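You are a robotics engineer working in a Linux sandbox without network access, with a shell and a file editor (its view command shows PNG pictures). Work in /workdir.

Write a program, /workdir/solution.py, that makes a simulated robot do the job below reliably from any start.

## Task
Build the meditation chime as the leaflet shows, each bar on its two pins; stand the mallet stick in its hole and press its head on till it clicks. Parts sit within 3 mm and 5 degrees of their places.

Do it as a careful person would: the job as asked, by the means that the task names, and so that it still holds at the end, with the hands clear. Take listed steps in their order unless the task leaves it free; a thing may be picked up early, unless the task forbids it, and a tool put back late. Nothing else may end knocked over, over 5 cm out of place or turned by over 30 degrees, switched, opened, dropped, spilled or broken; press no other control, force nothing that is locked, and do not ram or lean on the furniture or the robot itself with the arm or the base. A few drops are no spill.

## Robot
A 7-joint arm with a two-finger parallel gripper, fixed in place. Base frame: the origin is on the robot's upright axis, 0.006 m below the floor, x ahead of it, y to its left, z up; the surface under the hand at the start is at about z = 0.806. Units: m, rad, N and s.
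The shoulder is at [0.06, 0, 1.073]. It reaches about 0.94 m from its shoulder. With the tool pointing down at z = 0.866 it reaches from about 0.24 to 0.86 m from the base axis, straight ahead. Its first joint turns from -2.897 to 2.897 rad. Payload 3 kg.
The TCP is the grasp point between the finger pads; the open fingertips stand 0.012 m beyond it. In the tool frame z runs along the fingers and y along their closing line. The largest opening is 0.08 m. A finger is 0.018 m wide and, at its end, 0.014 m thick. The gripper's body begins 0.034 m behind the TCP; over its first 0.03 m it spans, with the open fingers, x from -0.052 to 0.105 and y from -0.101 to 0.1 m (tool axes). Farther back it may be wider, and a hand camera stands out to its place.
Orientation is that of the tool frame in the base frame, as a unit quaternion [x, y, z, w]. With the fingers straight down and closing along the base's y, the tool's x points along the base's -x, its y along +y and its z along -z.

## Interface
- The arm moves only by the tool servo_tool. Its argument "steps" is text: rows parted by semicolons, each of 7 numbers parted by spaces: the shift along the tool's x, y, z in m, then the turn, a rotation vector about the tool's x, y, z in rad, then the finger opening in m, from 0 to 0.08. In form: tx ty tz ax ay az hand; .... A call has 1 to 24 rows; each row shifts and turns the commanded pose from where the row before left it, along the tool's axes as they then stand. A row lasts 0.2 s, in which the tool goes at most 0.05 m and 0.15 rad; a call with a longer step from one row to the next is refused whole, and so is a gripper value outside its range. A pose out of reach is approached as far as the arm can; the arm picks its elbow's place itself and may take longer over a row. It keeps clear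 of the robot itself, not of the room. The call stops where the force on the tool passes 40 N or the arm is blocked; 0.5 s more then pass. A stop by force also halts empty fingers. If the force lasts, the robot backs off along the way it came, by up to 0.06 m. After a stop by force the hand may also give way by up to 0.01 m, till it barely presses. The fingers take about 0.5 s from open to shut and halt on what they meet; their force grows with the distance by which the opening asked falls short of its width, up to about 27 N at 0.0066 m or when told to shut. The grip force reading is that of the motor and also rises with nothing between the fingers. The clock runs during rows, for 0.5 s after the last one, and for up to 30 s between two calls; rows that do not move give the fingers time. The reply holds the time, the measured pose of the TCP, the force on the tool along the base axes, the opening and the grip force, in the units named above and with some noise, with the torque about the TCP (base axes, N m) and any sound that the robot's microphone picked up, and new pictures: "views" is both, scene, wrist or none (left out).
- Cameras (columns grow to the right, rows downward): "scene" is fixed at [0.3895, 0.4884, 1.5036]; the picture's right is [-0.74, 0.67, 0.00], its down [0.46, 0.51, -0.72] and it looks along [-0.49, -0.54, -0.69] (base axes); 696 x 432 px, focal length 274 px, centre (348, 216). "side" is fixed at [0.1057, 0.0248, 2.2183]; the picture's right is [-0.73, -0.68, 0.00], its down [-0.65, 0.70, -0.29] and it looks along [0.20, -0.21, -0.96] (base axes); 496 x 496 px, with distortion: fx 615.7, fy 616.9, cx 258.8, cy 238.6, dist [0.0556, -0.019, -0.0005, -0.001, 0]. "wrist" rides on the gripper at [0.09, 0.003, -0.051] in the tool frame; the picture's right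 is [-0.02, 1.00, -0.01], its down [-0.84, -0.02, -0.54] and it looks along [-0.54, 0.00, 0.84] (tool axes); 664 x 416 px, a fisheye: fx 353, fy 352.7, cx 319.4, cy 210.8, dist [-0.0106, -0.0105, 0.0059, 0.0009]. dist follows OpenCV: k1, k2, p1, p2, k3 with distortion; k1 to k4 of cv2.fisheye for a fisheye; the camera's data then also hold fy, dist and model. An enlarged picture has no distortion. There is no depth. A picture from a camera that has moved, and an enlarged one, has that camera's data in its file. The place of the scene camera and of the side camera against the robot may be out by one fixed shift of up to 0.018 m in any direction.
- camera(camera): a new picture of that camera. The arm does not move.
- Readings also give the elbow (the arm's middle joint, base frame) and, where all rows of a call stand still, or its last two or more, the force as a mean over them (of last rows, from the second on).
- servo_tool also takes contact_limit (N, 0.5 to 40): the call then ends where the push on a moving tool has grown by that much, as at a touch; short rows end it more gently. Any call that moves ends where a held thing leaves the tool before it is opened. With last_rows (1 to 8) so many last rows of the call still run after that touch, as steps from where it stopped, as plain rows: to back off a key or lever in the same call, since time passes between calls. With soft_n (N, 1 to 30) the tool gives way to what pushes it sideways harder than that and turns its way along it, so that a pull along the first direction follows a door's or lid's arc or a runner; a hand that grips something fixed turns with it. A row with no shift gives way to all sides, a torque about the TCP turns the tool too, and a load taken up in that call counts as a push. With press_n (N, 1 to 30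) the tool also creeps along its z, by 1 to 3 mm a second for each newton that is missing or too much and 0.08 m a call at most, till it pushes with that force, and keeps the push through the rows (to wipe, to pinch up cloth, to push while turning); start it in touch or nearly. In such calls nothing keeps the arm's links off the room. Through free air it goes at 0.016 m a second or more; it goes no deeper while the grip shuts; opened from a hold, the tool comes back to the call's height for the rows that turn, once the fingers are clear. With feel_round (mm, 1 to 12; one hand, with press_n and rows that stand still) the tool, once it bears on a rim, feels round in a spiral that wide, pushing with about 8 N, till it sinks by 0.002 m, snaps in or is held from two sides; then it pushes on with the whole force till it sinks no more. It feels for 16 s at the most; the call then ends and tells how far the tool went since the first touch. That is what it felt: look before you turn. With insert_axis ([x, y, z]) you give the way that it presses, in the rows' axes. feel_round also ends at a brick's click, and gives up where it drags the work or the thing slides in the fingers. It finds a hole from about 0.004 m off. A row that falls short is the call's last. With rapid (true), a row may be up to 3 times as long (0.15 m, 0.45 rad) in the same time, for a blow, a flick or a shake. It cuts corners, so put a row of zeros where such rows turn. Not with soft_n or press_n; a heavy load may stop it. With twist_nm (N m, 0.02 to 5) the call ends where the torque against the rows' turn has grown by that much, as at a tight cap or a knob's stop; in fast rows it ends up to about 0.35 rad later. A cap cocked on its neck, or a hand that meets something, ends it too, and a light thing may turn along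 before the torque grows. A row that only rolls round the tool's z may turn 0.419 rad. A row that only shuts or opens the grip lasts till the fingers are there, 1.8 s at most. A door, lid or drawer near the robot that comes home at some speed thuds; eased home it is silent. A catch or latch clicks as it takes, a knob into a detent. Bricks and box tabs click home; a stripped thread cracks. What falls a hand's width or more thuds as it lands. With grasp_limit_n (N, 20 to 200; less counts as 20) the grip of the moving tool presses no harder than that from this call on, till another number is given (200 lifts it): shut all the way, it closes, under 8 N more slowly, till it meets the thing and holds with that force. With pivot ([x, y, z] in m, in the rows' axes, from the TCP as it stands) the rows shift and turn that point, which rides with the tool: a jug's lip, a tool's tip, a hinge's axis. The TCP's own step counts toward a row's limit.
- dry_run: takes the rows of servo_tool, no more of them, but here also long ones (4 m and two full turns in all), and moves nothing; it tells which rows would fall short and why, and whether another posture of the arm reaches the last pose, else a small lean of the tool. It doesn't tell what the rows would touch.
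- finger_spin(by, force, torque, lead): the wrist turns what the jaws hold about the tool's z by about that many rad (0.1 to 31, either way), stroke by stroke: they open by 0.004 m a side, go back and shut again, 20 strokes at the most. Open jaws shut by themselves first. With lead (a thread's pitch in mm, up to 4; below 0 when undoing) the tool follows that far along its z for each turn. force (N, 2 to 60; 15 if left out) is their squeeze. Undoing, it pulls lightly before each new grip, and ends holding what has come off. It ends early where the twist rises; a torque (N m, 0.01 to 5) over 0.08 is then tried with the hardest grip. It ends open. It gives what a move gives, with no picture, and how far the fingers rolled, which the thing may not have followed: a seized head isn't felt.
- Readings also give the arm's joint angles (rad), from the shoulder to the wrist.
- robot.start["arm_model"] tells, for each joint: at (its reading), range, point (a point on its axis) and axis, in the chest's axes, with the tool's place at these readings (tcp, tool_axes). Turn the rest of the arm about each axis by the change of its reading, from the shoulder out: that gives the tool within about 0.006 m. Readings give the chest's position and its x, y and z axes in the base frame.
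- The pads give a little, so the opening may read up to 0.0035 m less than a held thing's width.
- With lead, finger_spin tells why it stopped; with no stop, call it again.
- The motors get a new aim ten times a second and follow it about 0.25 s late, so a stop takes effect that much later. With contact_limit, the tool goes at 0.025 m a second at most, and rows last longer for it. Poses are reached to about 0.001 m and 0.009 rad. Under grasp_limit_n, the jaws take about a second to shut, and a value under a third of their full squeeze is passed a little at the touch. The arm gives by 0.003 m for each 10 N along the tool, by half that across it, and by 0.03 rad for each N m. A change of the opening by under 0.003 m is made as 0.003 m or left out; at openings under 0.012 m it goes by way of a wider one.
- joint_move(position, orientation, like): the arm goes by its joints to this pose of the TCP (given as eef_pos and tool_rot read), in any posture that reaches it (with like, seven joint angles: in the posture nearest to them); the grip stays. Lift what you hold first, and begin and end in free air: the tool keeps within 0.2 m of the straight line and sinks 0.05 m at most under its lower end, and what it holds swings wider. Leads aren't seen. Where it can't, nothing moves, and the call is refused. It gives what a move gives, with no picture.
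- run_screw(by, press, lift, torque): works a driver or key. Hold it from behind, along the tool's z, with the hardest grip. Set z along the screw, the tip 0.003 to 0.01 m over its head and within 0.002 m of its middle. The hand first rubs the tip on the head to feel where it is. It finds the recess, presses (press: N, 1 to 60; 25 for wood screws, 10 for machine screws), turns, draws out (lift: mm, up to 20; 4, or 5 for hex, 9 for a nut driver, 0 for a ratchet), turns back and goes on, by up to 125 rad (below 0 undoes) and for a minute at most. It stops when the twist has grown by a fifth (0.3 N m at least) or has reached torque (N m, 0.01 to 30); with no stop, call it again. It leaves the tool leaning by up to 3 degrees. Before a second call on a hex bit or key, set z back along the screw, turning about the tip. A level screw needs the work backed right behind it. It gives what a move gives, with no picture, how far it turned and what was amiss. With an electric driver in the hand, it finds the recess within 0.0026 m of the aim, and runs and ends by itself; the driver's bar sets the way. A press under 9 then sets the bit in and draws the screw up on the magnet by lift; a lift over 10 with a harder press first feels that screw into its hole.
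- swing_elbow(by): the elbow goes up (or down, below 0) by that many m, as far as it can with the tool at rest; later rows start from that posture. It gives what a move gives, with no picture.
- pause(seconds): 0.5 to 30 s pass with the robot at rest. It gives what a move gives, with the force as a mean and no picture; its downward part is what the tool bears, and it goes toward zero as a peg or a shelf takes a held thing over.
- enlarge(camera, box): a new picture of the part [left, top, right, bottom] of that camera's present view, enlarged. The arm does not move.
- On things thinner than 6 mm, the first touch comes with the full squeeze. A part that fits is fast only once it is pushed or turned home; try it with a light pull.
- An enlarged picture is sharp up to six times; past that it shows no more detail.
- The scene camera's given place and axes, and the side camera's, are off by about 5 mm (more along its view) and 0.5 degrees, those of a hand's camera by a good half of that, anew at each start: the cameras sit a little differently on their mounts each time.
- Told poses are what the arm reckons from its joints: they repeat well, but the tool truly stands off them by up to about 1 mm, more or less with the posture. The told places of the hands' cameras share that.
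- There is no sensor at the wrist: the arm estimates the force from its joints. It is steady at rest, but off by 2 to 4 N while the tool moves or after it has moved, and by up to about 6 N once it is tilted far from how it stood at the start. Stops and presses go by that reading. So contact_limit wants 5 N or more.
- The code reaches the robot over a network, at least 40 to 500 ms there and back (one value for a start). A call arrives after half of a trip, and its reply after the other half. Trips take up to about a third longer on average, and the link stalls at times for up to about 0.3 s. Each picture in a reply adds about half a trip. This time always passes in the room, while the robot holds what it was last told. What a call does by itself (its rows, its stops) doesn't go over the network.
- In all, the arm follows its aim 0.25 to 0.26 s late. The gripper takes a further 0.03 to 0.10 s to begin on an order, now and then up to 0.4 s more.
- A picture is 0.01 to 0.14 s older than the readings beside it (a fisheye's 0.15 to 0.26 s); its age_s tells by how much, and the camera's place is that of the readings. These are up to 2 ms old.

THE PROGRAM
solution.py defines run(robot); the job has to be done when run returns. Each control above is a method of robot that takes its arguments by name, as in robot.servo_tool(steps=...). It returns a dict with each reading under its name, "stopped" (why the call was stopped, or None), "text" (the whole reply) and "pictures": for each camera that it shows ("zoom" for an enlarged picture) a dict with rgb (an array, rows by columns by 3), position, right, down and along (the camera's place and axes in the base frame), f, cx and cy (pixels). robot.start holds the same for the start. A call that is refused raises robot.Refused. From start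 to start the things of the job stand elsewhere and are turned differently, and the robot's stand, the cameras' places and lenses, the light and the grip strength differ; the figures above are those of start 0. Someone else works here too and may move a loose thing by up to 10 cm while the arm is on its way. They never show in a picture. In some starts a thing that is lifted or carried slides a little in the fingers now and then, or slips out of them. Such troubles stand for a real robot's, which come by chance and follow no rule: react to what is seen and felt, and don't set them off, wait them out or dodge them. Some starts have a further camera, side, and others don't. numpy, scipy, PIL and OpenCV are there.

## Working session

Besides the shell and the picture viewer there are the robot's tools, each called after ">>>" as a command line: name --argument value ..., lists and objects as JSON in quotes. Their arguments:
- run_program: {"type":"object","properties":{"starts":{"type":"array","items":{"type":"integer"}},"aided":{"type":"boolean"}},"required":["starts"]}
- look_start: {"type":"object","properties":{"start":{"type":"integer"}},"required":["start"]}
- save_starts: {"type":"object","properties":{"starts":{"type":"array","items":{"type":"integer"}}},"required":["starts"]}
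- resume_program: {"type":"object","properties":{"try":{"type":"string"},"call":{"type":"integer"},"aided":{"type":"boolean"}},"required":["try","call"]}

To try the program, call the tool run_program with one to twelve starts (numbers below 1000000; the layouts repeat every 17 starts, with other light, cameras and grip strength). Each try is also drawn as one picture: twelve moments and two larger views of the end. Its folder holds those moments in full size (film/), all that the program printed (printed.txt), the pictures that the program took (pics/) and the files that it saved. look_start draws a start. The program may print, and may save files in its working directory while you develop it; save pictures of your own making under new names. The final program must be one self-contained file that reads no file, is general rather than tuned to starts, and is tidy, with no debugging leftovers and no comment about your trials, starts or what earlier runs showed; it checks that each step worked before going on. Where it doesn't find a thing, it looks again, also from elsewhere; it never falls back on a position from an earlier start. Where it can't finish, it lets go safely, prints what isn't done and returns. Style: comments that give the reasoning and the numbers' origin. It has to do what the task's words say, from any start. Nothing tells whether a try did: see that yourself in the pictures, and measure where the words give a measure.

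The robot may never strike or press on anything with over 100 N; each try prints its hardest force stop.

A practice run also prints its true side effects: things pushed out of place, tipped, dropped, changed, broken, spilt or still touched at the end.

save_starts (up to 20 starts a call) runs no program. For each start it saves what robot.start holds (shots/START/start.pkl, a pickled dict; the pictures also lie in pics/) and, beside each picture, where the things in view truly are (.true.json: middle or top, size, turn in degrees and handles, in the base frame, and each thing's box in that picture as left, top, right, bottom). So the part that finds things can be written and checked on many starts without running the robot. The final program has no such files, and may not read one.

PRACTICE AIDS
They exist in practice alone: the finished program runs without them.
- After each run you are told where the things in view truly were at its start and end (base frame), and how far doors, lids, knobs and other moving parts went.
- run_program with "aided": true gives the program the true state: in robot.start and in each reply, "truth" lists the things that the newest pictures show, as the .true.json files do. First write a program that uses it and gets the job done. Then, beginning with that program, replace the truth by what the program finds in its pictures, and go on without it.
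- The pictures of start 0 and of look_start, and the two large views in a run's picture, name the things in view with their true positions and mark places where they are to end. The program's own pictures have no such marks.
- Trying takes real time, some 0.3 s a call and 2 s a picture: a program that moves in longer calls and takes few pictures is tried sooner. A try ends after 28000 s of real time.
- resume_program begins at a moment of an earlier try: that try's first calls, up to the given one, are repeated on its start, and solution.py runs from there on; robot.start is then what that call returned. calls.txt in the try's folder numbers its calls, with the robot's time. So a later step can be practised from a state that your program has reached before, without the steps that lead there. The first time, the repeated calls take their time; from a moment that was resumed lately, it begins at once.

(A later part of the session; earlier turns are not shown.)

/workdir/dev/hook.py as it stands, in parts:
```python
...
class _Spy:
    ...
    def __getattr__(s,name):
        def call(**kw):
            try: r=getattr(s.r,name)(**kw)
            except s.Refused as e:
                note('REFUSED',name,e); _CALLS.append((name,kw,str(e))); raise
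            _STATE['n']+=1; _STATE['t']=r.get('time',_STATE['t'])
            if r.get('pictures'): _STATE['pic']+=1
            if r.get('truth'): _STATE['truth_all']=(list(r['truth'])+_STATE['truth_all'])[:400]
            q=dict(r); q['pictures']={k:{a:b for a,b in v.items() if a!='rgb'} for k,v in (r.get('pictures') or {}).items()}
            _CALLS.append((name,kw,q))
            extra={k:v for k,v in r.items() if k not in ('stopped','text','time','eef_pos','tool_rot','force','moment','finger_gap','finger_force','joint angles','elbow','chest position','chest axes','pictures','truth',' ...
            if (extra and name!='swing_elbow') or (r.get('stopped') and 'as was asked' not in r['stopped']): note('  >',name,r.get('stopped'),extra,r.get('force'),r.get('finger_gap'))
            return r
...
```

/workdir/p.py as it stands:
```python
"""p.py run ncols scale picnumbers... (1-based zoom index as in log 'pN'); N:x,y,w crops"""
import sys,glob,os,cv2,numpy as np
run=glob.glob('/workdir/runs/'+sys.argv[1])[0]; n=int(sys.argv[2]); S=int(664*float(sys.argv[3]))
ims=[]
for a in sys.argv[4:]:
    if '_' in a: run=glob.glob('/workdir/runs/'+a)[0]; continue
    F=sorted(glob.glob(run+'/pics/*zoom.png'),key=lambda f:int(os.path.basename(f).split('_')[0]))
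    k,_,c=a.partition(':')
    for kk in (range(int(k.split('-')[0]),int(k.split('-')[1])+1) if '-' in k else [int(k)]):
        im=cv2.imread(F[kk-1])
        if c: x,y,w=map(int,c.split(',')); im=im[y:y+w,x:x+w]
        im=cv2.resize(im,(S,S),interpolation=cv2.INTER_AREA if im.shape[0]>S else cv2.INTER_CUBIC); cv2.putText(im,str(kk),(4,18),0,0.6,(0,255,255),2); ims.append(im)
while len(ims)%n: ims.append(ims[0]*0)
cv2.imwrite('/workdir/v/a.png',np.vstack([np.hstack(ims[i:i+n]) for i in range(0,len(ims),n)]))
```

```bash
cd /workdir; cat > L <<'E'
#!/bin/bash
# L run from to  : log excerpt
sed -n "/$2/,/${3:-ZZZZ}/p" /workdir/runs/$1/log.txt | grep -v -E "^ |travel at|Traceback|settled|^$" | cut -d' ' -f2,4- | sed 's/ truth err / T/; s/stopped in row/row/; s/the force on the tool changed by as much as was ask[ed]*/touch/; s/-0\.0/0/g; s/ 0\.0/ 0/g' | cut -c1-${W:-150}
E
chmod +x L; ./L 009_start4 "== stick"; echo; grep -E "SETBACK|DRAG| > |touch" runs/009_start4/log.txt | cut -c1-200
```

```text
p82 ===== stick
p82 plan 00 0 [0 0 -14.0] [-27.0 -0.3 -0.6 0] 40.00 
p82   > servo_tool None {'stops so far': '1, the hardest at 40 N'} [0.9, 0.6, -1.2] 08
p82 move ended None [4.1 -1.4 -4.4 3.2 -9.5 5.6] [0.9 0.6 -1.2]
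p82 SETBACK the arm was stopped on its way
p82   > servo_tool None {'stops so far': '1, the hardest at 40 N'} [1.4, 0.5, -1.8] 08
p82 plan 00 0 [0 0 -14.0] [-27.0 -0.3 -0.6 0] 40.00 
p82   > servo_tool None {'stops so far': '1, the hardest at 40 N'} [2.1, 2.6, -0.5] 08
p83 refit stick 0.88 [-0.6 -0.1 0.9 3.5 -32.4 -4.6] T[2.5 0.8 1.3]
p83 plan 00 0 [0 0 -14.0] [-27.2 -0.1 -2.5 0] 40.00 
p83   > servo_tool None {'stops so far': '1, the hardest at 40 N'} [0.0, 0.3, -0.6] 04
p83   > servo_tool None {'stops so far': '1, the hardest at 40 N'} [1.8, 1.3, -0.7] 04
p84 refit stick 0.87 [0.2 -0.1 -0.5 0.3 1.0 -5.1] T[2.6 0.7 0.8]
p84   > servo_tool None {'stops so far': '1, the hardest at 40 N'} [1.7, 0, -1.0] 04
p84   > servo_tool None {'stops so far': '1, the hardest at 40 N'} [1.5, 1.4, 0.4] 04
p84 at grasp [-0.4 0.3 -0.2 -1.1 2.0 -1.9] [1.5 1.4 0.4] 39.60
p84   > servo_tool None {'stops so far': '1, the hardest at 40 N'} [1.5, 1.3, 0.3] 01
p84 gripped 8.00 8.22 40.90 [1.5 1.3 0.3]
p84   > servo_tool None {'stops so far': '1, the hardest at 40 N'} [-0.2, 1.3, -2.2] 01
p84   > servo_tool None {'stops so far': '1, the hardest at 40 N'} [1.8, -0.4, -0.4] 01
p85 refit stick 0.91 [6.4 0.5 -2.8 0.1 73.4 -3.6] T[3.6 0.7 -1.5]
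p85 in hand [-6.0 0.5 -11.0] [-71.4 -0.4 -997.5]
p85 chime 0.98 [-0.1 0.2 -0.3 -0.6 0.5 1.0] T[0.2 0.8 2.1]
p85   > servo_tool None {'stops so far': '1, the hardest at 40 N'} [1.0, -0.9, -0.8] 01
p86 refit stick 0.94 [0.9 -0.4 -0.3 -1.4 4.8 -0.5] T[3.8 -0.2 -1.9]
p86 in hand [-6.9 0 -10.6] [-76.2 1.0 -997.1]
p86 chime 0.96 [-0.1 -0.1 0 0.1 1.4 0.5] T[0.1 0.9 2.0]
p86   > servo_tool None {'stops so far': '1, the hardest at 40 N'} [0.5, 2.1, -0.1] 01
p86   > servo_tool row 18: touch; the commanded pose now lies on the row's line, as far along as the tool got {'stops so far': '1, the hardest at 40 N
p86 move ended row 18: touch [-1.4 -0.1 -13.6 -3.7 -2.3 5.3] [-0.2 0.7 0]
p86 lowered [0.3 -0.2 -0.3 4.1 -2.2 -5.0] 00 [-0.2 0.7 0]
p87 refit stick 0.93 [-6.0 0.5 2.2 -10.1 -54.0 -1.7] T[1.2 0.2 -0.3]
p87 in hand [-1.1 0.5 -13.3] [-22.4 11.5 -999.7]
p87 chime 0.98 [-0.1 -0.1 0 0.6 0.8 0.3] T[0.0 1.0 2.0]
p87 on seat? stick [0.2 -1.3 2.2] [-0.4 -3.2] 00
p87   > servo_tool None {'stops so far': '1, the hardest at 40 N'} [-1.0, 1.1, 0.5] 02
p87   > servo_tool None {'stops so far': '1, the hardest at 40 N'} [0.0, 0.6, -2.3] 02
p87   > servo_tool None {'stops so far': '1, the hardest at 40 N'} [0.1, 2.0, -1.3] 08
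p88 chime 0.97 [0.1 0.3 -0.2 -1.1 -0.7 -1.9] T[0.3 0.8 1.8]
p88   > servo_tool None {'stops so far': '1, the hardest at 40 N'} [-0.9, -1.8, -0.8] 08
p89   > servo_tool None {'stops so far': '1, the hardest at 40 N'} [1.6, 0.9, -0.8] 08
p90 refit stick 0.96 [-0.1 0.9 0.4 0.8 -11.0 -24.8] T[0.5 0.5 0.8]
p90 on seat? stick [0.7 0.9 0.4] [-0.6 0] 00
p90 ===== head
p90 plan 1.03 1.00 [0 0 4.0] [20.7 -0.3 0 0] 44.56 
p90   > servo_tool None {'stops so far': '1, the hardest at 40 N'} [0.9, 0, -0.8] 08
p91 refit head 1.00 [-1.1 -0.5 1.1 0 0 0] T[-0.5 0.1 -0.5]
p91 plan 1.00 1.00 [0 0 4.0] [20.7 -0.3 0 0] 44.56 
p91   > servo_tool None {'stops so far': '1, the hardest at 40 N'} [-0.1, 0, -0.8] 04
p91   > servo_tool None {'stops so far': '1, the hardest at 40 N'} [1.4, 0.2, -0.3] 04
p92 refit head 1.00 [0 0 0.1 0 0 0] T[-0.5 0.1 -0.3]
p92   > servo_tool None {'stops so far': '1, the hardest at 40 N'} [0.4, 0.9, 0.9] 04
p92   > servo_tool None {'stops so far': '1, the hardest at 40 N'} [0.9, 1.4, -0.2] 04
p92   > servo_tool None {'stops so far': '1, the hardest at 40 N'} [1.4, 1.6, -0.8] 04
p92   > servo_tool None {'stops so far': '1, the hardest at 40 N'} [0.5, 0.7, -0.2] 04
p92   > servo_tool None {'stops so far': '1, the hardest at 40 N'} [0.4, 1.0, -0.7] 04
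p92   > servo_tool None {'stops so far': '1, the hardest at 40 N'} [1.0, 0.1, -0.7] 04
p92 at grasp [0.4 0.2 -0.5 -0.3 0 -0.7] [1.0 0.1 -0.7] 44.80
p92   > servo_tool None {'stops so far': '1, the hardest at 40 N'} [0.9, 0.1, -0.8] 03
p92 gripped 26.40 28.56 41.20 [0.9 0.1 -0.8]
p92   > servo_tool None {'stops so far': '1, the hardest at 40 N'} [0.0, 1.1, -2.5] 03
p92   > servo_tool None {'stops so far': '1, the hardest at 40 N'} [0.4, 1.5, -0.4] 03
p93 refit head 1.00 [0.0 -0.1 -0.1 0 0 0] T[0.4 0.4 -0.5]
p93 in hand [-0.4 0 4.4] [0.0 0.3 -1000.0]
p93 chime 0.95 [-0.1 0.1 0.3 -0.4 -1.6 0.9] T[0.4 0.9 2.1]
p93 refit stick 0.94 [0.4 -0.4 0 1.1 2.7 -25.6] T[0.5 0.5 1.3]
p93   > servo_tool None {'stops so far': '1, the hardest at 40 N'} [-0.6, 0, -0.6] 03
p94 refit head 1.00 [-0.3 0.4 -0.1 0 0 0] T[-0.2 0.6 -0.9]
p94 in hand [-0.8 0.3 4.5] [0.0 0.3 -1000.0]
p94 chime 0.95 [-0.1 -0.2 -0.1 -0.3 -0.4 0.2] T[0.2 1.0 2.0]
p94 refit stick 0.93 [0.0 0.2 1.2 -2.5 -0.2 -3.1] T[0.4 0.5 2.5]
p94   > servo_tool None {'stops so far': '1, the hardest at 40 N'} [0.0, -0.8, -0.2] 03
p94   > servo_tool None {'stops so far': '1, the hardest at 40 N'} [0.6, -0.4, 0.7] 03
p94   > servo_tool None {'stops so far': '1, the hardest at 40 N'} [-0.1, 0, 0.4] 03
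p94   > servo_tool None {'heard': 'snap', 'stops so far': '1, the hardest at 40 N'} [0.6, 2.0, 25.8] 03
p94 move ended None [-1.9 -1.7 -12.5 10.0 -13.2 -4.0] [0.6 2.0 25.8]
p94 lowered [2.3 1.7 -2.2 13.2 -10.0 4.0] 00 [0.6 2.0 25.8]
p95 refit head 1.00 [0.2 -0.3 0.4 0 0 0] T[-0.2 0.1 -0.8]
p95 in hand [-0.5 0.1 4.1] [0.0 0.3 -1000.0]
p95 chime 0.89 [0 0 -0.1 1.6 0.6 -0.2] T[0.2 1.0 1.9]
p95 refit stick 0.89 [-0.1 0.1 0.3 -0.5 -1.2 4.1] T[0.4 0.5 2.6]
p95 on seat? head [1.5 2.6 -1.9] [-0.1 -0.9] 00
p95   > servo_tool None {'stops so far': '1, the hardest at 40 N'} [0.7, 0.5, -0.7] 04
p95   > servo_tool None {'stops so far': '1, the hardest at 40 N'} [-0.9, 1.1, -0.9] 04
p95 move ended None [2.0 2.1 11.4 -8.9 12.3 0.4] [-0.9 1.1 -0.9]
p95   > servo_tool None {'stops so far': '1, the hardest at 40 N'} [0.5, 0.7, -1.1] 08
p96 chime 0.96 [-0.1 0 -0.6 0.3 -0.5 -2.4] T[0.2 1.1 1.4]
p96   > servo_tool None {'stops so far': '1, the hardest at 40 N'} [1.1, 0.5, -2.1] 08
p97   > servo_tool None {'stops so far': '1, the hardest at 40 N'} [2.6, 1.8, -2.1] 08
p98 refit head 1.00 [0.5 -1.0 -0.7 0 0 0] T[0.1 0.5 -0.1]
p98 on seat? head [0.5 -1.0 -0.7] [0 0] 00
p98 cpu 42.29

c139 p45 t215   > servo_tool stopped in row 1: the force on the tool passed its limit at 40 N (the readings are from after the stop); the commanded pose is now the measured one {'stops so far': '1, th
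c140 p45 t216   > servo_tool None {'stops so far': '1, the hardest at 40 N'} [1.9, 0.6, -2.9] 0.03
c141 p45 t218   > servo_tool None {'stops so far': '1, the hardest at 40 N'} [-0.3, 1.2, -0.2] 0.08
c143 p46 t221   > servo_tool None {'stops so far': '1, the hardest at 40 N'} [0.1, 0.0, -1.7] 0.08
c145 p47 t224   > servo_tool None {'stops so far': '1, the hardest at 40 N'} [0.8, 0.7, -0.5] 0.03
c146 p47 t227   > servo_tool None {'stops so far': '1, the hardest at 40 N'} [0.3, 0.3, 0.3] 0.03
c148 p48 t228   > servo_tool None {'stops so far': '1, the hardest at 40 N'} [-0.4, 0.7, -1.3] 0.03
c149 p48 t229   > servo_tool None {'stops so far': '1, the hardest at 40 N'} [1.3, -1.0, -2.1] 0.03
c150 p48 t230   > servo_tool None {'stops so far': '1, the hardest at 40 N'} [1.2, -0.8, -1.9] 0.03
c151 p48 t232   > servo_tool None {'stops so far': '1, the hardest at 40 N'} [0.8, 1.3, -0.4] 0.03
c152 p48 t233   > servo_tool None {'stops so far': '1, the hardest at 40 N'} [0.7, 1.5, -0.5] 0.02
c153 p48 t235   > servo_tool None {'stops so far': '1, the hardest at 40 N'} [0.7, -0.3, -1.8] 0.02
c154 p48 t238   > servo_tool None {'stops so far': '1, the hardest at 40 N'} [1.4, 0.3, -2.1] 0.02
c156 p49 t240   > servo_tool None {'stops so far': '1, the hardest at 40 N'} [-1.7, 0.7, 0.0] 0.02
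c158 p50 t241   > servo_tool None {'stops so far': '1, the hardest at 40 N'} [-0.3, 0.5, -1.3] 0.02
c159 p50 t242   > servo_tool None {'stops so far': '1, the hardest at 40 N'} [0.1, -0.1, -1.7] 0.02
c160 p50 t243   > servo_tool None {'stops so far': '1, the hardest at 40 N'} [0.6, 0.9, -1.0] 0.02
c161 p50 t245   > servo_tool None {'stops so far': '1, the hardest at 40 N'} [1.2, -0.3, -0.2] 0.02
c163 p51 t247   > servo_tool None {'stops so far': '1, the hardest at 40 N'} [1.2, -0.4, 0.5] 0.03
c164 p51 t248   > servo_tool None {'stops so far': '1, the hardest at 40 N'} [0.9, -0.1, -1.0] 0.03
c165 p51 t249   > servo_tool None {'stops so far': '1, the hardest at 40 N'} [-0.1, -0.2, -2.1] 0.08
c167 p52 t252   > servo_tool None {'stops so far': '1, the hardest at 40 N'} [-0.9, 1.6, 0.1] 0.08
c169 p53 t255   > servo_tool None {'stops so far': '1, the hardest at 40 N'} [1.4, -0.1, 0.9] 0.04
c170 p53 t258   > servo_tool None {'stops so far': '1, the hardest at 40 N'} [1.2, -0.2, -1.3] 0.04
c172 p54 t259   > servo_tool None {'stops so far': '1, the hardest at 40 N'} [-0.7, 0.8, -0.6] 0.04
c173 p54 t260   > servo_tool None {'stops so far': '1, the hardest at 40 N'} [0.2, 0.5, -2.5] 0.04
c174 p54 t261   > servo_tool None {'stops so far': '1, the hardest at 40 N'} [1.4, 1.6, -1.0] 0.04
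c175 p54 t262   > servo_tool None {'stops so far': '1, the hardest at 40 N'} [1.6, 1.2, -1.2] 0.04
c176 p54 t264   > servo_tool None {'stops so far': '1, the hardest at 40 N'} [-0.9, 0.3, -0.2] 0.04
c177 p54 t265   > servo_tool None {'stops so far': '1, the hardest at 40 N'} [-1.0, 0.4, 0.0] 0.02
c178 p54 t266   > servo_tool None {'stops so far': '1, the hardest at 40 N'} [0.9, 0.7, -3.0] 0.02
c179 p54 t269   > servo_tool None {'stops so far': '1, the hardest at 40 N'} [0.6, 0.3, -1.2] 0.02
c181 p55 t271   > servo_tool None {'stops so far': '1, the hardest at 40 N'} [0.0, 0.9, 0.2] 0.02
c183 p56 t273   > servo_tool None {'stops so far': '1, the hardest at 40 N'} [-0.3, 0.5, -0.2] 0.02
c184 p56 t274   > servo_tool None {'stops so far': '1, the hardest at 40 N'} [0.1, 1.2, -0.2] 0.02
c185 p56 t275   > servo_tool None {'stops so far': '1, the hardest at 40 N'} [0.4, -0.5, -0.3] 0.02
c186 p56 t276   > servo_tool None {'stops so far': '1, the hardest at 40 N'} [0.3, 0.4, -1.1] 0.02
c187 p56 t278   > servo_tool None {'stops so far': '1, the hardest at 40 N'} [-0.6, -0.1, -0.3] 0.02
c189 p57 t279   > servo_tool None {'stops so far': '1, the hardest at 40 N'} [-0.9, 0.0, 0.4] 0.03
c190 p57 t281   > servo_tool None {'stops so far': '1, the hardest at 40 N'} [-0.5, 2.5, -4.0] 0.03
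c191 p57 t282   > servo_tool None {'stops so far': '1, the hardest at 40 N'} [0.9, 1.1, -0.6] 0.08
c193 p58 t286   > servo_tool None {'stops so far': '1, the hardest at 40 N'} [-0.4, 1.2, -0.1] 0.08
c195 p59 t288   > servo_tool None {'stops so far': '1, the hardest at 40 N'} [-0.3, 1.1, -0.1] 0.03
c196 p59 t291   > servo_tool None {'stops so far': '1, the hardest at 40 N'} [0.7, 1.8, -0.4] 0.03
c198 p60 t292   > servo_tool None {'stops so far': '1, the hardest at 40 N'} [0.5, 0.3, -0.5] 0.03
c199 p60 t293   > servo_tool None {'stops so far': '1, the hardest at 40 N'} [0.0, 1.2, -0.9] 0.03
c200 p60 t294   > servo_tool None {'stops so far': '1, the hardest at 40 N'} [1.2, 0.5, -1.1] 0.03
c201 p60 t296   > servo_tool None {'stops so far': '1, the hardest at 40 N'} [0.2, -1.1, -1.4] 0.03
c202 p60 t297   > servo_tool None {'stops so far': '1, the hardest at 40 N'} [0.2, -1.1, -1.2] 0.02
c203 p60 t299   > servo_tool None {'stops so far': '1, the hardest at 40 N'} [0.0, 1.6, -1.1] 0.02
c204 p60 t302   > servo_tool None {'stops so far': '1, the hardest at 40 N'} [-0.4, -0.4, 0.9] 0.02
c206 p61 t304   > servo_tool None {'stops so far': '1, the hardest at 40 N'} [0.4, -1.0, -2.0] 0.02
c208 p62 t305   > servo_tool None {'stops so far': '1, the hardest at 40 N'} [-0.5, -0.7, -0.4] 0.02
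c209 p62 t306   > servo_tool None {'stops so far': '1, the hardest at 40 N'} [-0.9, 0.5, -1.2] 0.02
c210 p62 t307   > servo_tool None {'stops so far': '1, the hardest at 40 N'} [-0.2, 0.8, -1.6] 0.02
c211 p62 t308   > servo_tool None {'stops so far': '1, the hardest at 40 N'} [-0.5, 0.6, -1.6] 0.02
c212 p62 t310   > servo_tool None {'stops so far': '1, the hardest at 40 N'} [0.8, 0.1, -0.9] 0.02
c214 p63 t312   > servo_tool None {'stops so far': '1, the hardest at 40 N'} [0.9, 0.2, -0.3] 0.03
c215 p63 t313   > servo_tool None {'stops so far': '1, the hardest at 40 N'} [0.1, 1.8, -1.3] 0.03
c216 p63 t314   > servo_tool None {'stops so far': '1, the hardest at 40 N'} [-0.7, 0.4, -0.9] 0.08
c218 p64 t319   > servo_tool None {'stops so far': '1, the hardest at 40 N'} [-0.8, 0.6, -0.9] 0.08
c220 p65 t321   > servo_tool None {'stops so far': '1, the hardest at 40 N'} [0.4, -0.9, -1.2] 0.03
c221 p65 t324   > servo_tool None {'stops so far': '1, the hardest at 40 N'} [-0.1, 0.6, 1.3] 0.03
c223 p66 t326   > servo_tool None {'stops so far': '1, the hardest at 40 N'} [1.6, 0.4, 0.2] 0.03
c224 p66 t327   > servo_tool None {'stops so far': '1, the hardest at 40 N'} [0.4, 0.6, -0.4] 0.03
c225 p66 t328   > servo_tool None {'stops so far': '1, the hardest at 40 N'} [0.3, 0.6, -1.4] 0.03
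c226 p66 t329   > servo_tool None {'stops so far': '1, the hardest at 40 N'} [1.0, 2.2, -0.5] 0.03
c227 p66 t330   > servo_tool None {'stops so far': '1, the hardest at 40 N'} [0.8, 2.1, -0.6] 0.02
c228 p66 t332   > servo_tool None {'stops so far': '1, the hardest at 40 N'} [0.0, 0.3, -1.9] 0.02
c229 p66 t336   > servo_tool None {'stops so far': '1, the hardest at 40 N'} [1.2, -0.1, -1.9] 0.02
c231 p67 t338   > servo_tool None {'stops so far': '1, the hardest at 40 N'} [-0.7, 1.7, -0.6] 0.02
c233 p68 t339   > servo_tool None {'stops so far': '1, the hardest at 40 N'} [0.9, 1.2, -0.5] 0.02
c234 p68 t340   > servo_tool None {'stops so far': '1, the hardest at 40 N'} [0.0, 0.3, 0.5] 0.02
c235 p68 t341   > servo_tool None {'stops so far': '1, the hardest at 40 N'} [-0.6, 0.1, -0.9] 0.02
c236 p68 t343   > servo_tool None {'stops so far': '1, the hardest at 40 N'} [1.6, -0.2, 0.2] 0.02
c238 p69 t345   > servo_tool None {'stops so far': '1, the hardest at 40 N'} [1.7, -0.2, 0.6] 0.03
c239 p69 t346   > servo_tool None {'stops so far': '1, the hardest at 40 N'} [-0.9, 1.4, -1.5] 0.03
c240 p69 t347   > servo_tool None {'stops so far': '1, the hardest at 40 N'} [0.4, 0.3, -0.2] 0.08
c242 p70 t352   > servo_tool None {'stops so far': '1, the hardest at 40 N'} [1.5, 1.1, -1.2] 0.08
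c244 p71 t354   > servo_tool None {'stops so far': '1, the hardest at 40 N'} [1.3, 1.0, -1.2] 0.03
c245 p71 t358   > servo_tool None {'stops so far': '1, the hardest at 40 N'} [0.5, 1.1, -0.7] 0.03
c247 p72 t359   > servo_tool None {'stops so far': '1, the hardest at 40 N'} [-0.3, -1.1, 0.2] 0.03
c248 p72 t360   > servo_tool None {'stops so far': '1, the hardest at 40 N'} [-0.4, 0.2, -0.5] 0.03
c249 p72 t361   > servo_tool None {'stops so far': '1, the hardest at 40 N'} [1.1, 0.5, -1.2] 0.03
c250 p72 t362   > servo_tool None {'stops so far': '1, the hardest at 40 N'} [0.3, 1.2, -1.7] 0.03
c251 p72 t363   > servo_tool None {'stops so far': '1, the hardest at 40 N'} [0.3, 1.3, 1.4] 0.03
c252 p72 t364   > servo_tool None {'stops so far': '1, the hardest at 40 N'} [0.3, 1.2, 1.3] 0.02
c253 p72 t366   > servo_tool None {'stops so far': '1, the hardest at 40 N'} [1.5, -0.2, -1.5] 0.02
c254 p72 t370   > servo_tool None {'stops so far': '1, the hardest at 40 N'} [-0.5, 1.2, 0.1] 0.02
c256 p73 t372   > servo_tool None {'stops so far': '1, the hardest at 40 N'} [1.3, 1.7, -0.5] 0.02
c258 p74 t373   > servo_tool None {'stops so far': '1, the hardest at 40 N'} [0.3, 0.8, -1.0] 0.02
c259 p74 t374   > servo_tool None {'stops so far': '1, the hardest at 40 N'} [-0.4, 1.7, -0.6] 0.02
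c260 p74 t375   > servo_tool None {'stops so far': '1, the hardest at 40 N'} [0.0, 0.4, -1.1] 0.02
c261 p74 t376   > servo_tool None {'stops so far': '1, the hardest at 40 N'} [-0.7, 0.5, -0.8] 0.02
c262 p74 t377   > servo_tool None {'stops so far': '1, the hardest at 40 N'} [0.0, 0.8, -1.6] 0.02
c263 p74 t379   > servo_tool None {'stops so far': '1, the hardest at 40 N'} [1.7, 0.1, -2.4] 0.02
c265 p75 t381   > servo_tool None {'stops so far': '1, the hardest at 40 N'} [1.6, 0.1, -2.0] 0.03
c266 p75 t382   > servo_tool None {'stops so far': '1, the hardest at 40 N'} [0.6, 0.7, 0.0] 0.03
c267 p75 t383   > servo_tool None {'stops so far': '1, the hardest at 40 N'} [1.5, -0.5, -0.9] 0.08
c269 p76 t387   > servo_tool None {'stops so far': '1, the hardest at 40 N'} [2.7, 0.3, -0.2] 0.08
c271 p77 t389   > servo_tool None {'stops so far': '1, the hardest at 40 N'} [0.6, 0.0, 0.2] 0.03
c272 p77 t392   > servo_tool None {'stops so far': '1, the hardest at 40 N'} [1.0, 1.5, -0.1] 0.03
c274 p78 t394   > servo_tool None {'stops so far': '1, the hardest at 40 N'} [1.5, -0.1, 0.5] 0.03
c275 p78 t395   > servo_tool None {'stops so far': '1, the hardest at 40 N'} [0.6, 0.2, -0.7] 0.03
c276 p78 t396   > servo_tool None {'stops so far': '1, the hardest at 40 N'} [0.1, 0.8, -0.9] 0.03
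c277 p78 t397   > servo_tool None {'stops so far': '1, the hardest at 40 N'} [0.2, 2.1, -2.0] 0.03
c278 p78 t398   > servo_tool None {'stops so far': '1, the hardest at 40 N'} [0.2, 2.1, -1.9] 0.03
c279 p78 t399   > servo_tool None {'stops so far': '1, the hardest at 40 N'} [1.1, 1.0, 0.6] 0.03
c280 p78 t400   > servo_tool None {'stops so far': '1, the hardest at 40 N'} [1.1, 0.9, 0.5] 0.02
c281 p78 t402   > servo_tool None {'stops so far': '1, the hardest at 40 N'} [-0.3, 1.1, -1.6] 0.02
c282 p78 t405   > servo_tool None {'stops so far': '1, the hardest at 40 N'} [0.1, 1.0, -1.8] 0.02
c284 p79 t407   > servo_tool None {'stops so far': '1, the hardest at 40 N'} [1.4, 1.0, -1.4] 0.02
c286 p80 t408   > servo_tool None {'stops so far': '1, the hardest at 40 N'} [0.4, 0.2, -0.2] 0.02
c287 p80 t409   > servo_tool None {'stops so far': '1, the hardest at 40 N'} [-1.0, 0.4, 0.1] 0.02
c288 p80 t410   > servo_tool None {'stops so far': '1, the hardest at 40 N'} [0.9, 0.2, -1.1] 0.02
c289 p80 t411   > servo_tool None {'stops so far': '1, the hardest at 40 N'} [0.6, 0.3, -1.5] 0.02
c290 p80 t413   > servo_tool None {'stops so far': '1, the hardest at 40 N'} [-0.5, 1.1, 0.1] 0.02
c292 p81 t415   > servo_tool None {'stops so far': '1, the hardest at 40 N'} [-0.5, 1.1, 0.6] 0.03
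c293 p81 t416   > servo_tool None {'stops so far': '1, the hardest at 40 N'} [0.6, 0.7, -0.2] 0.03
c294 p81 t418   > servo_tool None {'stops so far': '1, the hardest at 40 N'} [-0.9, 0.4, -1.0] 0.08
c296 p82 t421   > servo_tool None {'stops so far': '1, the hardest at 40 N'} [0.9, 0.6, -1.2] 0.08
c296 p82 t421 SETBACK the arm was stopped on its way
c297 p82 t422   > servo_tool None {'stops so far': '1, the hardest at 40 N'} [1.4, 0.5, -1.8] 0.08
c298 p82 t424   > servo_tool None {'stops so far': '1, the hardest at 40 N'} [2.1, 2.6, -0.5] 0.08
c300 p83 t426   > servo_tool None {'stops so far': '1, the hardest at 40 N'} [0.0, 0.3, -0.6] 0.04
c301 p83 t428   > servo_tool None {'stops so far': '1, the hardest at 40 N'} [1.8, 1.3, -0.7] 0.04
c303 p84 t430   > servo_tool None {'stops so far': '1, the hardest at 40 N'} [1.7, 0.0, -1.0] 0.04
c304 p84 t432   > servo_tool None {'stops so far': '1, the hardest at 40 N'} [1.5, 1.4, 0.4] 0.04
c305 p84 t433   > servo_tool None {'stops so far': '1, the hardest at 40 N'} [1.5, 1.3, 0.3] 0.01
c306 p84 t435   > servo_tool None {'stops so far': '1, the hardest at 40 N'} [-0.2, 1.3, -2.2] 0.01
c307 p84 t438   > servo_tool None {'stops so far': '1, the hardest at 40 N'} [1.8, -0.4, -0.4] 0.01
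c309 p85 t439   > servo_tool None {'stops so far': '1, the hardest at 40 N'} [1.0, -0.9, -0.8] 0.01
c311 p86 t441   > servo_tool None {'stops so far': '1, the hardest at 40 N'} [0.5, 2.1, -0.1] 0.01
c312 p86 t445   > servo_tool stopped in row 18: the force on the tool changed by as much as was asked; the commanded pose now lies on the row's line, as far along as the tool got {'stops so far': '1, 
c314 p87 t447   > servo_tool None {'stops so far': '1, the hardest at 40 N'} [-1.0, 1.1, 0.5] 0.02
c315 p87 t448   > servo_tool None {'stops so far': '1, the hardest at 40 N'} [0.0, 0.6, -2.3] 0.02
c316 p87 t450   > servo_tool None {'stops so far': '1, the hardest at 40 N'} [0.1, 2.0, -1.3] 0.08
c318 p88 t454   > servo_tool None {'stops so far': '1, the hardest at 40 N'} [-0.9, -1.8, -0.8] 0.08
c320 p89 t458   > servo_tool None {'stops so far': '1, the hardest at 40 N'} [1.6, 0.9, -0.8] 0.08
c323 p90 t466   > servo_tool None {'stops so far': '1, the hardest at 40 N'} [0.9, 0.0, -0.8] 0.08
c325 p91 t468   > servo_tool None {'stops so far': '1, the hardest at 40 N'} [-0.1, 0.0, -0.8] 0.04
c326 p91 t470   > servo_tool None {'stops so far': '1, the hardest at 40 N'} [1.4, 0.2, -0.3] 0.04
c328 p92 t472   > servo_tool None {'stops so far': '1, the hardest at 40 N'} [0.4, 0.9, 0.9] 0.04
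c329 p92 t473   > servo_tool None {'stops so far': '1, the hardest at 40 N'} [0.9, 1.4, -0.2] 0.04
c330 p92 t474   > servo_tool None {'stops so far': '1, the hardest at 40 N'} [1.4, 1.6, -0.8] 0.04
c331 p92 t475   > servo_tool None {'stops so far': '1, the hardest at 40 N'} [0.5, 0.7, -0.2] 0.04
c332 p92 t476   > servo_tool None {'stops so far': '1, the hardest at 40 N'} [0.4, 1.0, -0.7] 0.04
c333 p92 t478   > servo_tool None {'stops so far': '1, the hardest at 40 N'} [1.0, 0.1, -0.7] 0.04
c334 p92 t479   > servo_tool None {'stops so far': '1, the hardest at 40 N'} [0.9, 0.1, -0.8] 0.03
c335 p92 t480   > servo_tool None {'stops so far': '1, the hardest at 40 N'} [0.0, 1.1, -2.5] 0.03
c336 p92 t486   > servo_tool None {'stops so far': '1, the hardest at 40 N'} [0.4, 1.5, -0.4] 0.03
c338 p93 t488   > servo_tool None {'stops so far': '1, the hardest at 40 N'} [-0.6, 0.0, -0.6] 0.03
c340 p94 t490   > servo_tool None {'stops so far': '1, the hardest at 40 N'} [0.0, -0.8, -0.2] 0.03
c341 p94 t490   > servo_tool None {'stops so far': '1, the hardest at 40 N'} [0.6, -0.4, 0.7] 0.03
c342 p94 t492   > servo_tool None {'stops so far': '1, the hardest at 40 N'} [-0.1, 0.0, 0.4] 0.03
c343 p94 t496   > servo_tool None {'heard': 'snap', 'stops so far': '1, the hardest at 40 N'} [0.6, 2.0, 25.8] 0.03
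c345 p95 t498   > servo_tool None {'stops so far': '1, the hardest at 40 N'} [0.7, 0.5, -0.7] 0.04
c346 p95 t500   > servo_tool None {'stops so far': '1, the hardest at 40 N'} [-0.9, 1.1, -0.9] 0.04
c347 p95 t501   > servo_tool None {'stops so far': '1, the hardest at 40 N'} [0.5, 0.7, -1.1] 0.08
c349 p96 t506   > servo_tool None {'stops so far': '1, the hardest at 40 N'} [1.1, 0.5, -2.1] 0.08
c351 p97 t511   > servo_tool None {'stops so far': '1, the hardest at 40 N'} [2.6, 1.8, -2.1] 0.08
```

```bash
cd /workdir; grep -E "SETBACK|DRAG| > |touch|====" runs/009_start13/log.txt | cut -c1-220;  ./L 009_start13 "== blue" | head -24
```

```text
c45 p22 t76 ===== bridge
c66 p28 t134 ===== bridge
c90 p34 t175 ===== red bar
c115 p40 t217 ===== orange bar
c139 p46 t259 ===== yellow bar
c139 p46 t259 plan 10.39 1.71 [0.0 -0.0 6.0] [-26.0 -1.9 -0.1 0.0] 35.48 DRAG
c141 p47 t265 plan 10.22 1.71 [0.0 -0.0 6.0] [-26.1 -1.3 0.4 0.0] 35.48 DRAG
c143 p47 t272 touch [2.1 0.8 -0.3] [-0.3 -10.0 0.2]
c145 p47 t276 plan 10.22 1.71 [0.0 -0.0 6.0] [-26.1 -1.3 0.4 0.0] 35.48 DRAG
c172 p53 t319 ===== green bar
c200 p59 t364 ===== teal bar
c228 p65 t408 ===== blue bar
c240 p67 t430   > servo_tool stopped in row 4: the held thing left the tool; the commanded pose is now the measured one {} [0.0, 0.0, 1.3] 0.00
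c240 p67 t430 SETBACK the blue bar slipped out of the fingers
c256 p72 t489   > servo_tool stopped in row 2: the force on the tool passed its limit at 49 N (the readings are from after the stop); the commanded pose is now the measured one {'stops so far': '1, the hardest at 49 N'} 
c257 p72 t490   > servo_tool None {'stops so far': '1, the hardest at 49 N'} [-0.5, -1.1, 12.9] 0.03
c258 p72 t492   > servo_tool stopped in row 2: the force on the tool changed by as much as was asked; the commanded pose now lies on the row's line, as far along as the tool got {'stops so far': '1, the hardest at 49 N'}
c258 p72 t492 SETBACK something is in the hand's way
c259 p72 t493   > servo_tool None {'stops so far': '1, the hardest at 49 N'} [0.7, 0.0, -0.5] 0.03
c260 p72 t516   > servo_tool None {'stops so far': '1, the hardest at 49 N'} [0.1, -0.4, 0.4] 0.08
c261 p72 t518   > servo_tool None {'stops so far': '1, the hardest at 49 N'} [0.1, 0.4, 1.6] 0.08
c263 p73 t538   > servo_tool None {'stops so far': '1, the hardest at 49 N'} [-0.3, 0.3, 0.1] 0.04
c264 p73 t541   > servo_tool stopped in row 12: the force on the tool changed by as much as was asked; the commanded pose now lies on the row's line, as far along as the tool got {'stops so far': '1, the hardest at 49 N'
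c264 p73 t541 SETBACK something is in the hand's way
c265 p73 t543   > servo_tool None {'stops so far': '1, the hardest at 49 N'} [0.1, 0.3, 0.7] 0.04
c266 p73 t566   > servo_tool None {'stops so far': '1, the hardest at 49 N'} [0.4, -0.1, 1.0] 0.08
c267 p73 t568   > servo_tool None {'stops so far': '1, the hardest at 49 N'} [-0.5, -1.0, -0.3] 0.08
c269 p74 t592   > servo_tool None {'stops so far': '1, the hardest at 49 N'} [0.3, 1.3, 0.4] 0.03
c270 p74 t594   > servo_tool stopped in row 9: the force on the tool changed by as much as was asked; the commanded pose now lies on the row's line, as far along as the tool got {'stops so far': '1, the hardest at 49 N'}
c270 p74 t594 SETBACK something is in the hand's way
c271 p74 t596   > servo_tool None {'stops so far': '1, the hardest at 49 N'} [0.4, 0.6, 1.1] 0.03
c272 p74 t624   > servo_tool None {'stops so far': '1, the hardest at 49 N'} [1.1, 1.5, 1.1] 0.08
c273 p74 t625   > servo_tool None {'stops so far': '1, the hardest at 49 N'} [-0.1, 0.4, 2.7] 0.08
c275 p75 t649   > servo_tool None {'stops so far': '1, the hardest at 49 N'} [0.4, 0.5, 1.1] 0.04
c276 p75 t651   > servo_tool stopped in row 6: the force on the tool changed by as much as was asked; the commanded pose now lies on the row's line, as far along as the tool got {'stops so far': '1, the hardest at 49 N'}
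c276 p75 t651 SETBACK something is in the hand's way
c277 p75 t653   > servo_tool None {'stops so far': '1, the hardest at 49 N'} [-0.6, -0.1, 0.7] 0.04
p65 ===== blue bar
p65 plan 7.63 7.18 [0.0 -1.5 8.9] [-94.4 -5.3 0.4 0] 36.21 
p66 refit blue bar 1.00 [0.8 -0.4 0.2 3.1 -13.7 0.9] T[-0.8 -0.3 -1.6]
p66 plan 7.19 7.18 [0.0 -1.5 8.9] [-94.3 -5.4 1.1 0] 36.21 
p67 refit blue bar 1.00 [-0.1 0.2 -0.6 -7.8 7.8 0.6] T[-0.7 -0.4 -2.2]
p67 at grasp [0 0.4 -0.5 2.5 2.2 1.2] [-0.7 -0.4 -0.1] 36.10
p67 gripped 20.60 21.48 38.60 [-0.8 -0.5 -0.1]
p67   > servo_tool row 4: the held thing left the tool; the commanded pose is now the measured one {} [0.0, 0, 1.3] 00
p67 move ended row 4: the held thing left the tool; the commanded pose is  [-23.8 237.6 1.3 85.0 6.4 323.2] [0.0 0 1.3]
p67 SETBACK the blue bar slipped out of the fingers
p70     blue bar 0.71 0.93 [-204.4 17.5 -27.9]
p70     blue bar 0.62 0.54 [-205.2 11.0 -26.5]
p70     blue bar 0.62 0.55 [-202.9 45.9 -25.7]
p70 spotted blue bar 1.64 T[-0.1 0.3 -1.9]
p70 plan 121.64 29.93 [-33.6 5.5 9.8] [-80.4 -2.4 -8.4 0] 32.21 
p71 refit blue bar 0.73 [-2.0 0.2 1.9 52.0 7.6 -0.3] T[-2.2 0.4 0]
p71 plan 129.76 29.93 [-33.6 5.5 9.8] [-80.7 0.5 -7.6 0] 32.21 
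p72 refit blue bar 0.71 [0.5 -0.1 -0.7 27.3 -1.9 1.2] T[-1.7 0.5 -0.7]
p72 move ended None [-0.3 0 -6.7 35.9 -1.3 -7.4] [-3.4 -0.6 17.5]
p72 move ended None [-2.0 -0.3 -7.0 28.3 -4.6 0.5] [-4.9 -1.9 29.6]
p72 move ended None [-2.5 -0.5 -7.2 22.0 -5.0 5.5] [-7.7 -2.2 39.2]
p72   > servo_tool row 2: the force on the tool passed its limit at 49 N (the readings are from after the stop); the commanded pose is now the measure
p72 move ended row 2: the force on the tool passed its limit at 49 N (the  [-3.2 -0.8 -6.2 44.9 -8.8 13.1] [0.8 0.3 1.5]
p72   > servo_tool None {'stops so far': '1, the hardest at 49 N'} [-0.5, -1.1, 12.9] 03
```

```bash
cd /workdir; sed -i "s/and 'stopped in' not in k}/and 'stopped in' not in k and 'stops so' not in k}/" dev/hook.py; sed -i 's/; s\/-0\\.0\/0\/g; s\/ 0\\.0\/ 0\/g//; s/|settled|/|settled|None {.stops so far|/' L
./L 009_start4 " p44 " " p46 " | head -14; python3 p.py 009_start13 3 0.66 68 71 009_start4 97
```

```text
p44 refit orange bar 1.00 [-0.3 0.3 -0.0 2.2 0.1 0.9] T[-0.1 0.4 -1.1]
p44 in hand [0.5 0.3 6.3] [6.6 -3.8 -1000.0]
p44 chime 0.96 [-0.1 -0.2 0.2 0.1 -0.8 0.4] T[0.5 0.7 1.1]
p44 lowered [0.4 -0.4 6.6 1.4 -2.8 -3.5] 7.12 [1.0 0.8 -0.1]
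p45 refit orange bar 1.00 [-0.0 0.3 0.1 0.6 0.5 -0.3] T[0.4 0.8 -1.2]
p45 in hand [0.5 0.5 6.1] [6.1 -4.5 -1000.0]
p45 chime 0.96 [-0.1 -0.1 -0.2 0.9 0.2 0.1] T[0.5 0.8 0.9]
p45 on seat? orange bar [0.5 -0.2 -0.3] [-0.1 -0.1] 0.23
p45   > servo_tool row 1: the force on the tool passed its limit at 40 N (the readings are from after the stop); the commanded pose is now the measure
p46 chime 0.96 [-0.6 -0.2 0.2 -3.7 1.9 -0.4] T[0.3 1.5 1.2]
```

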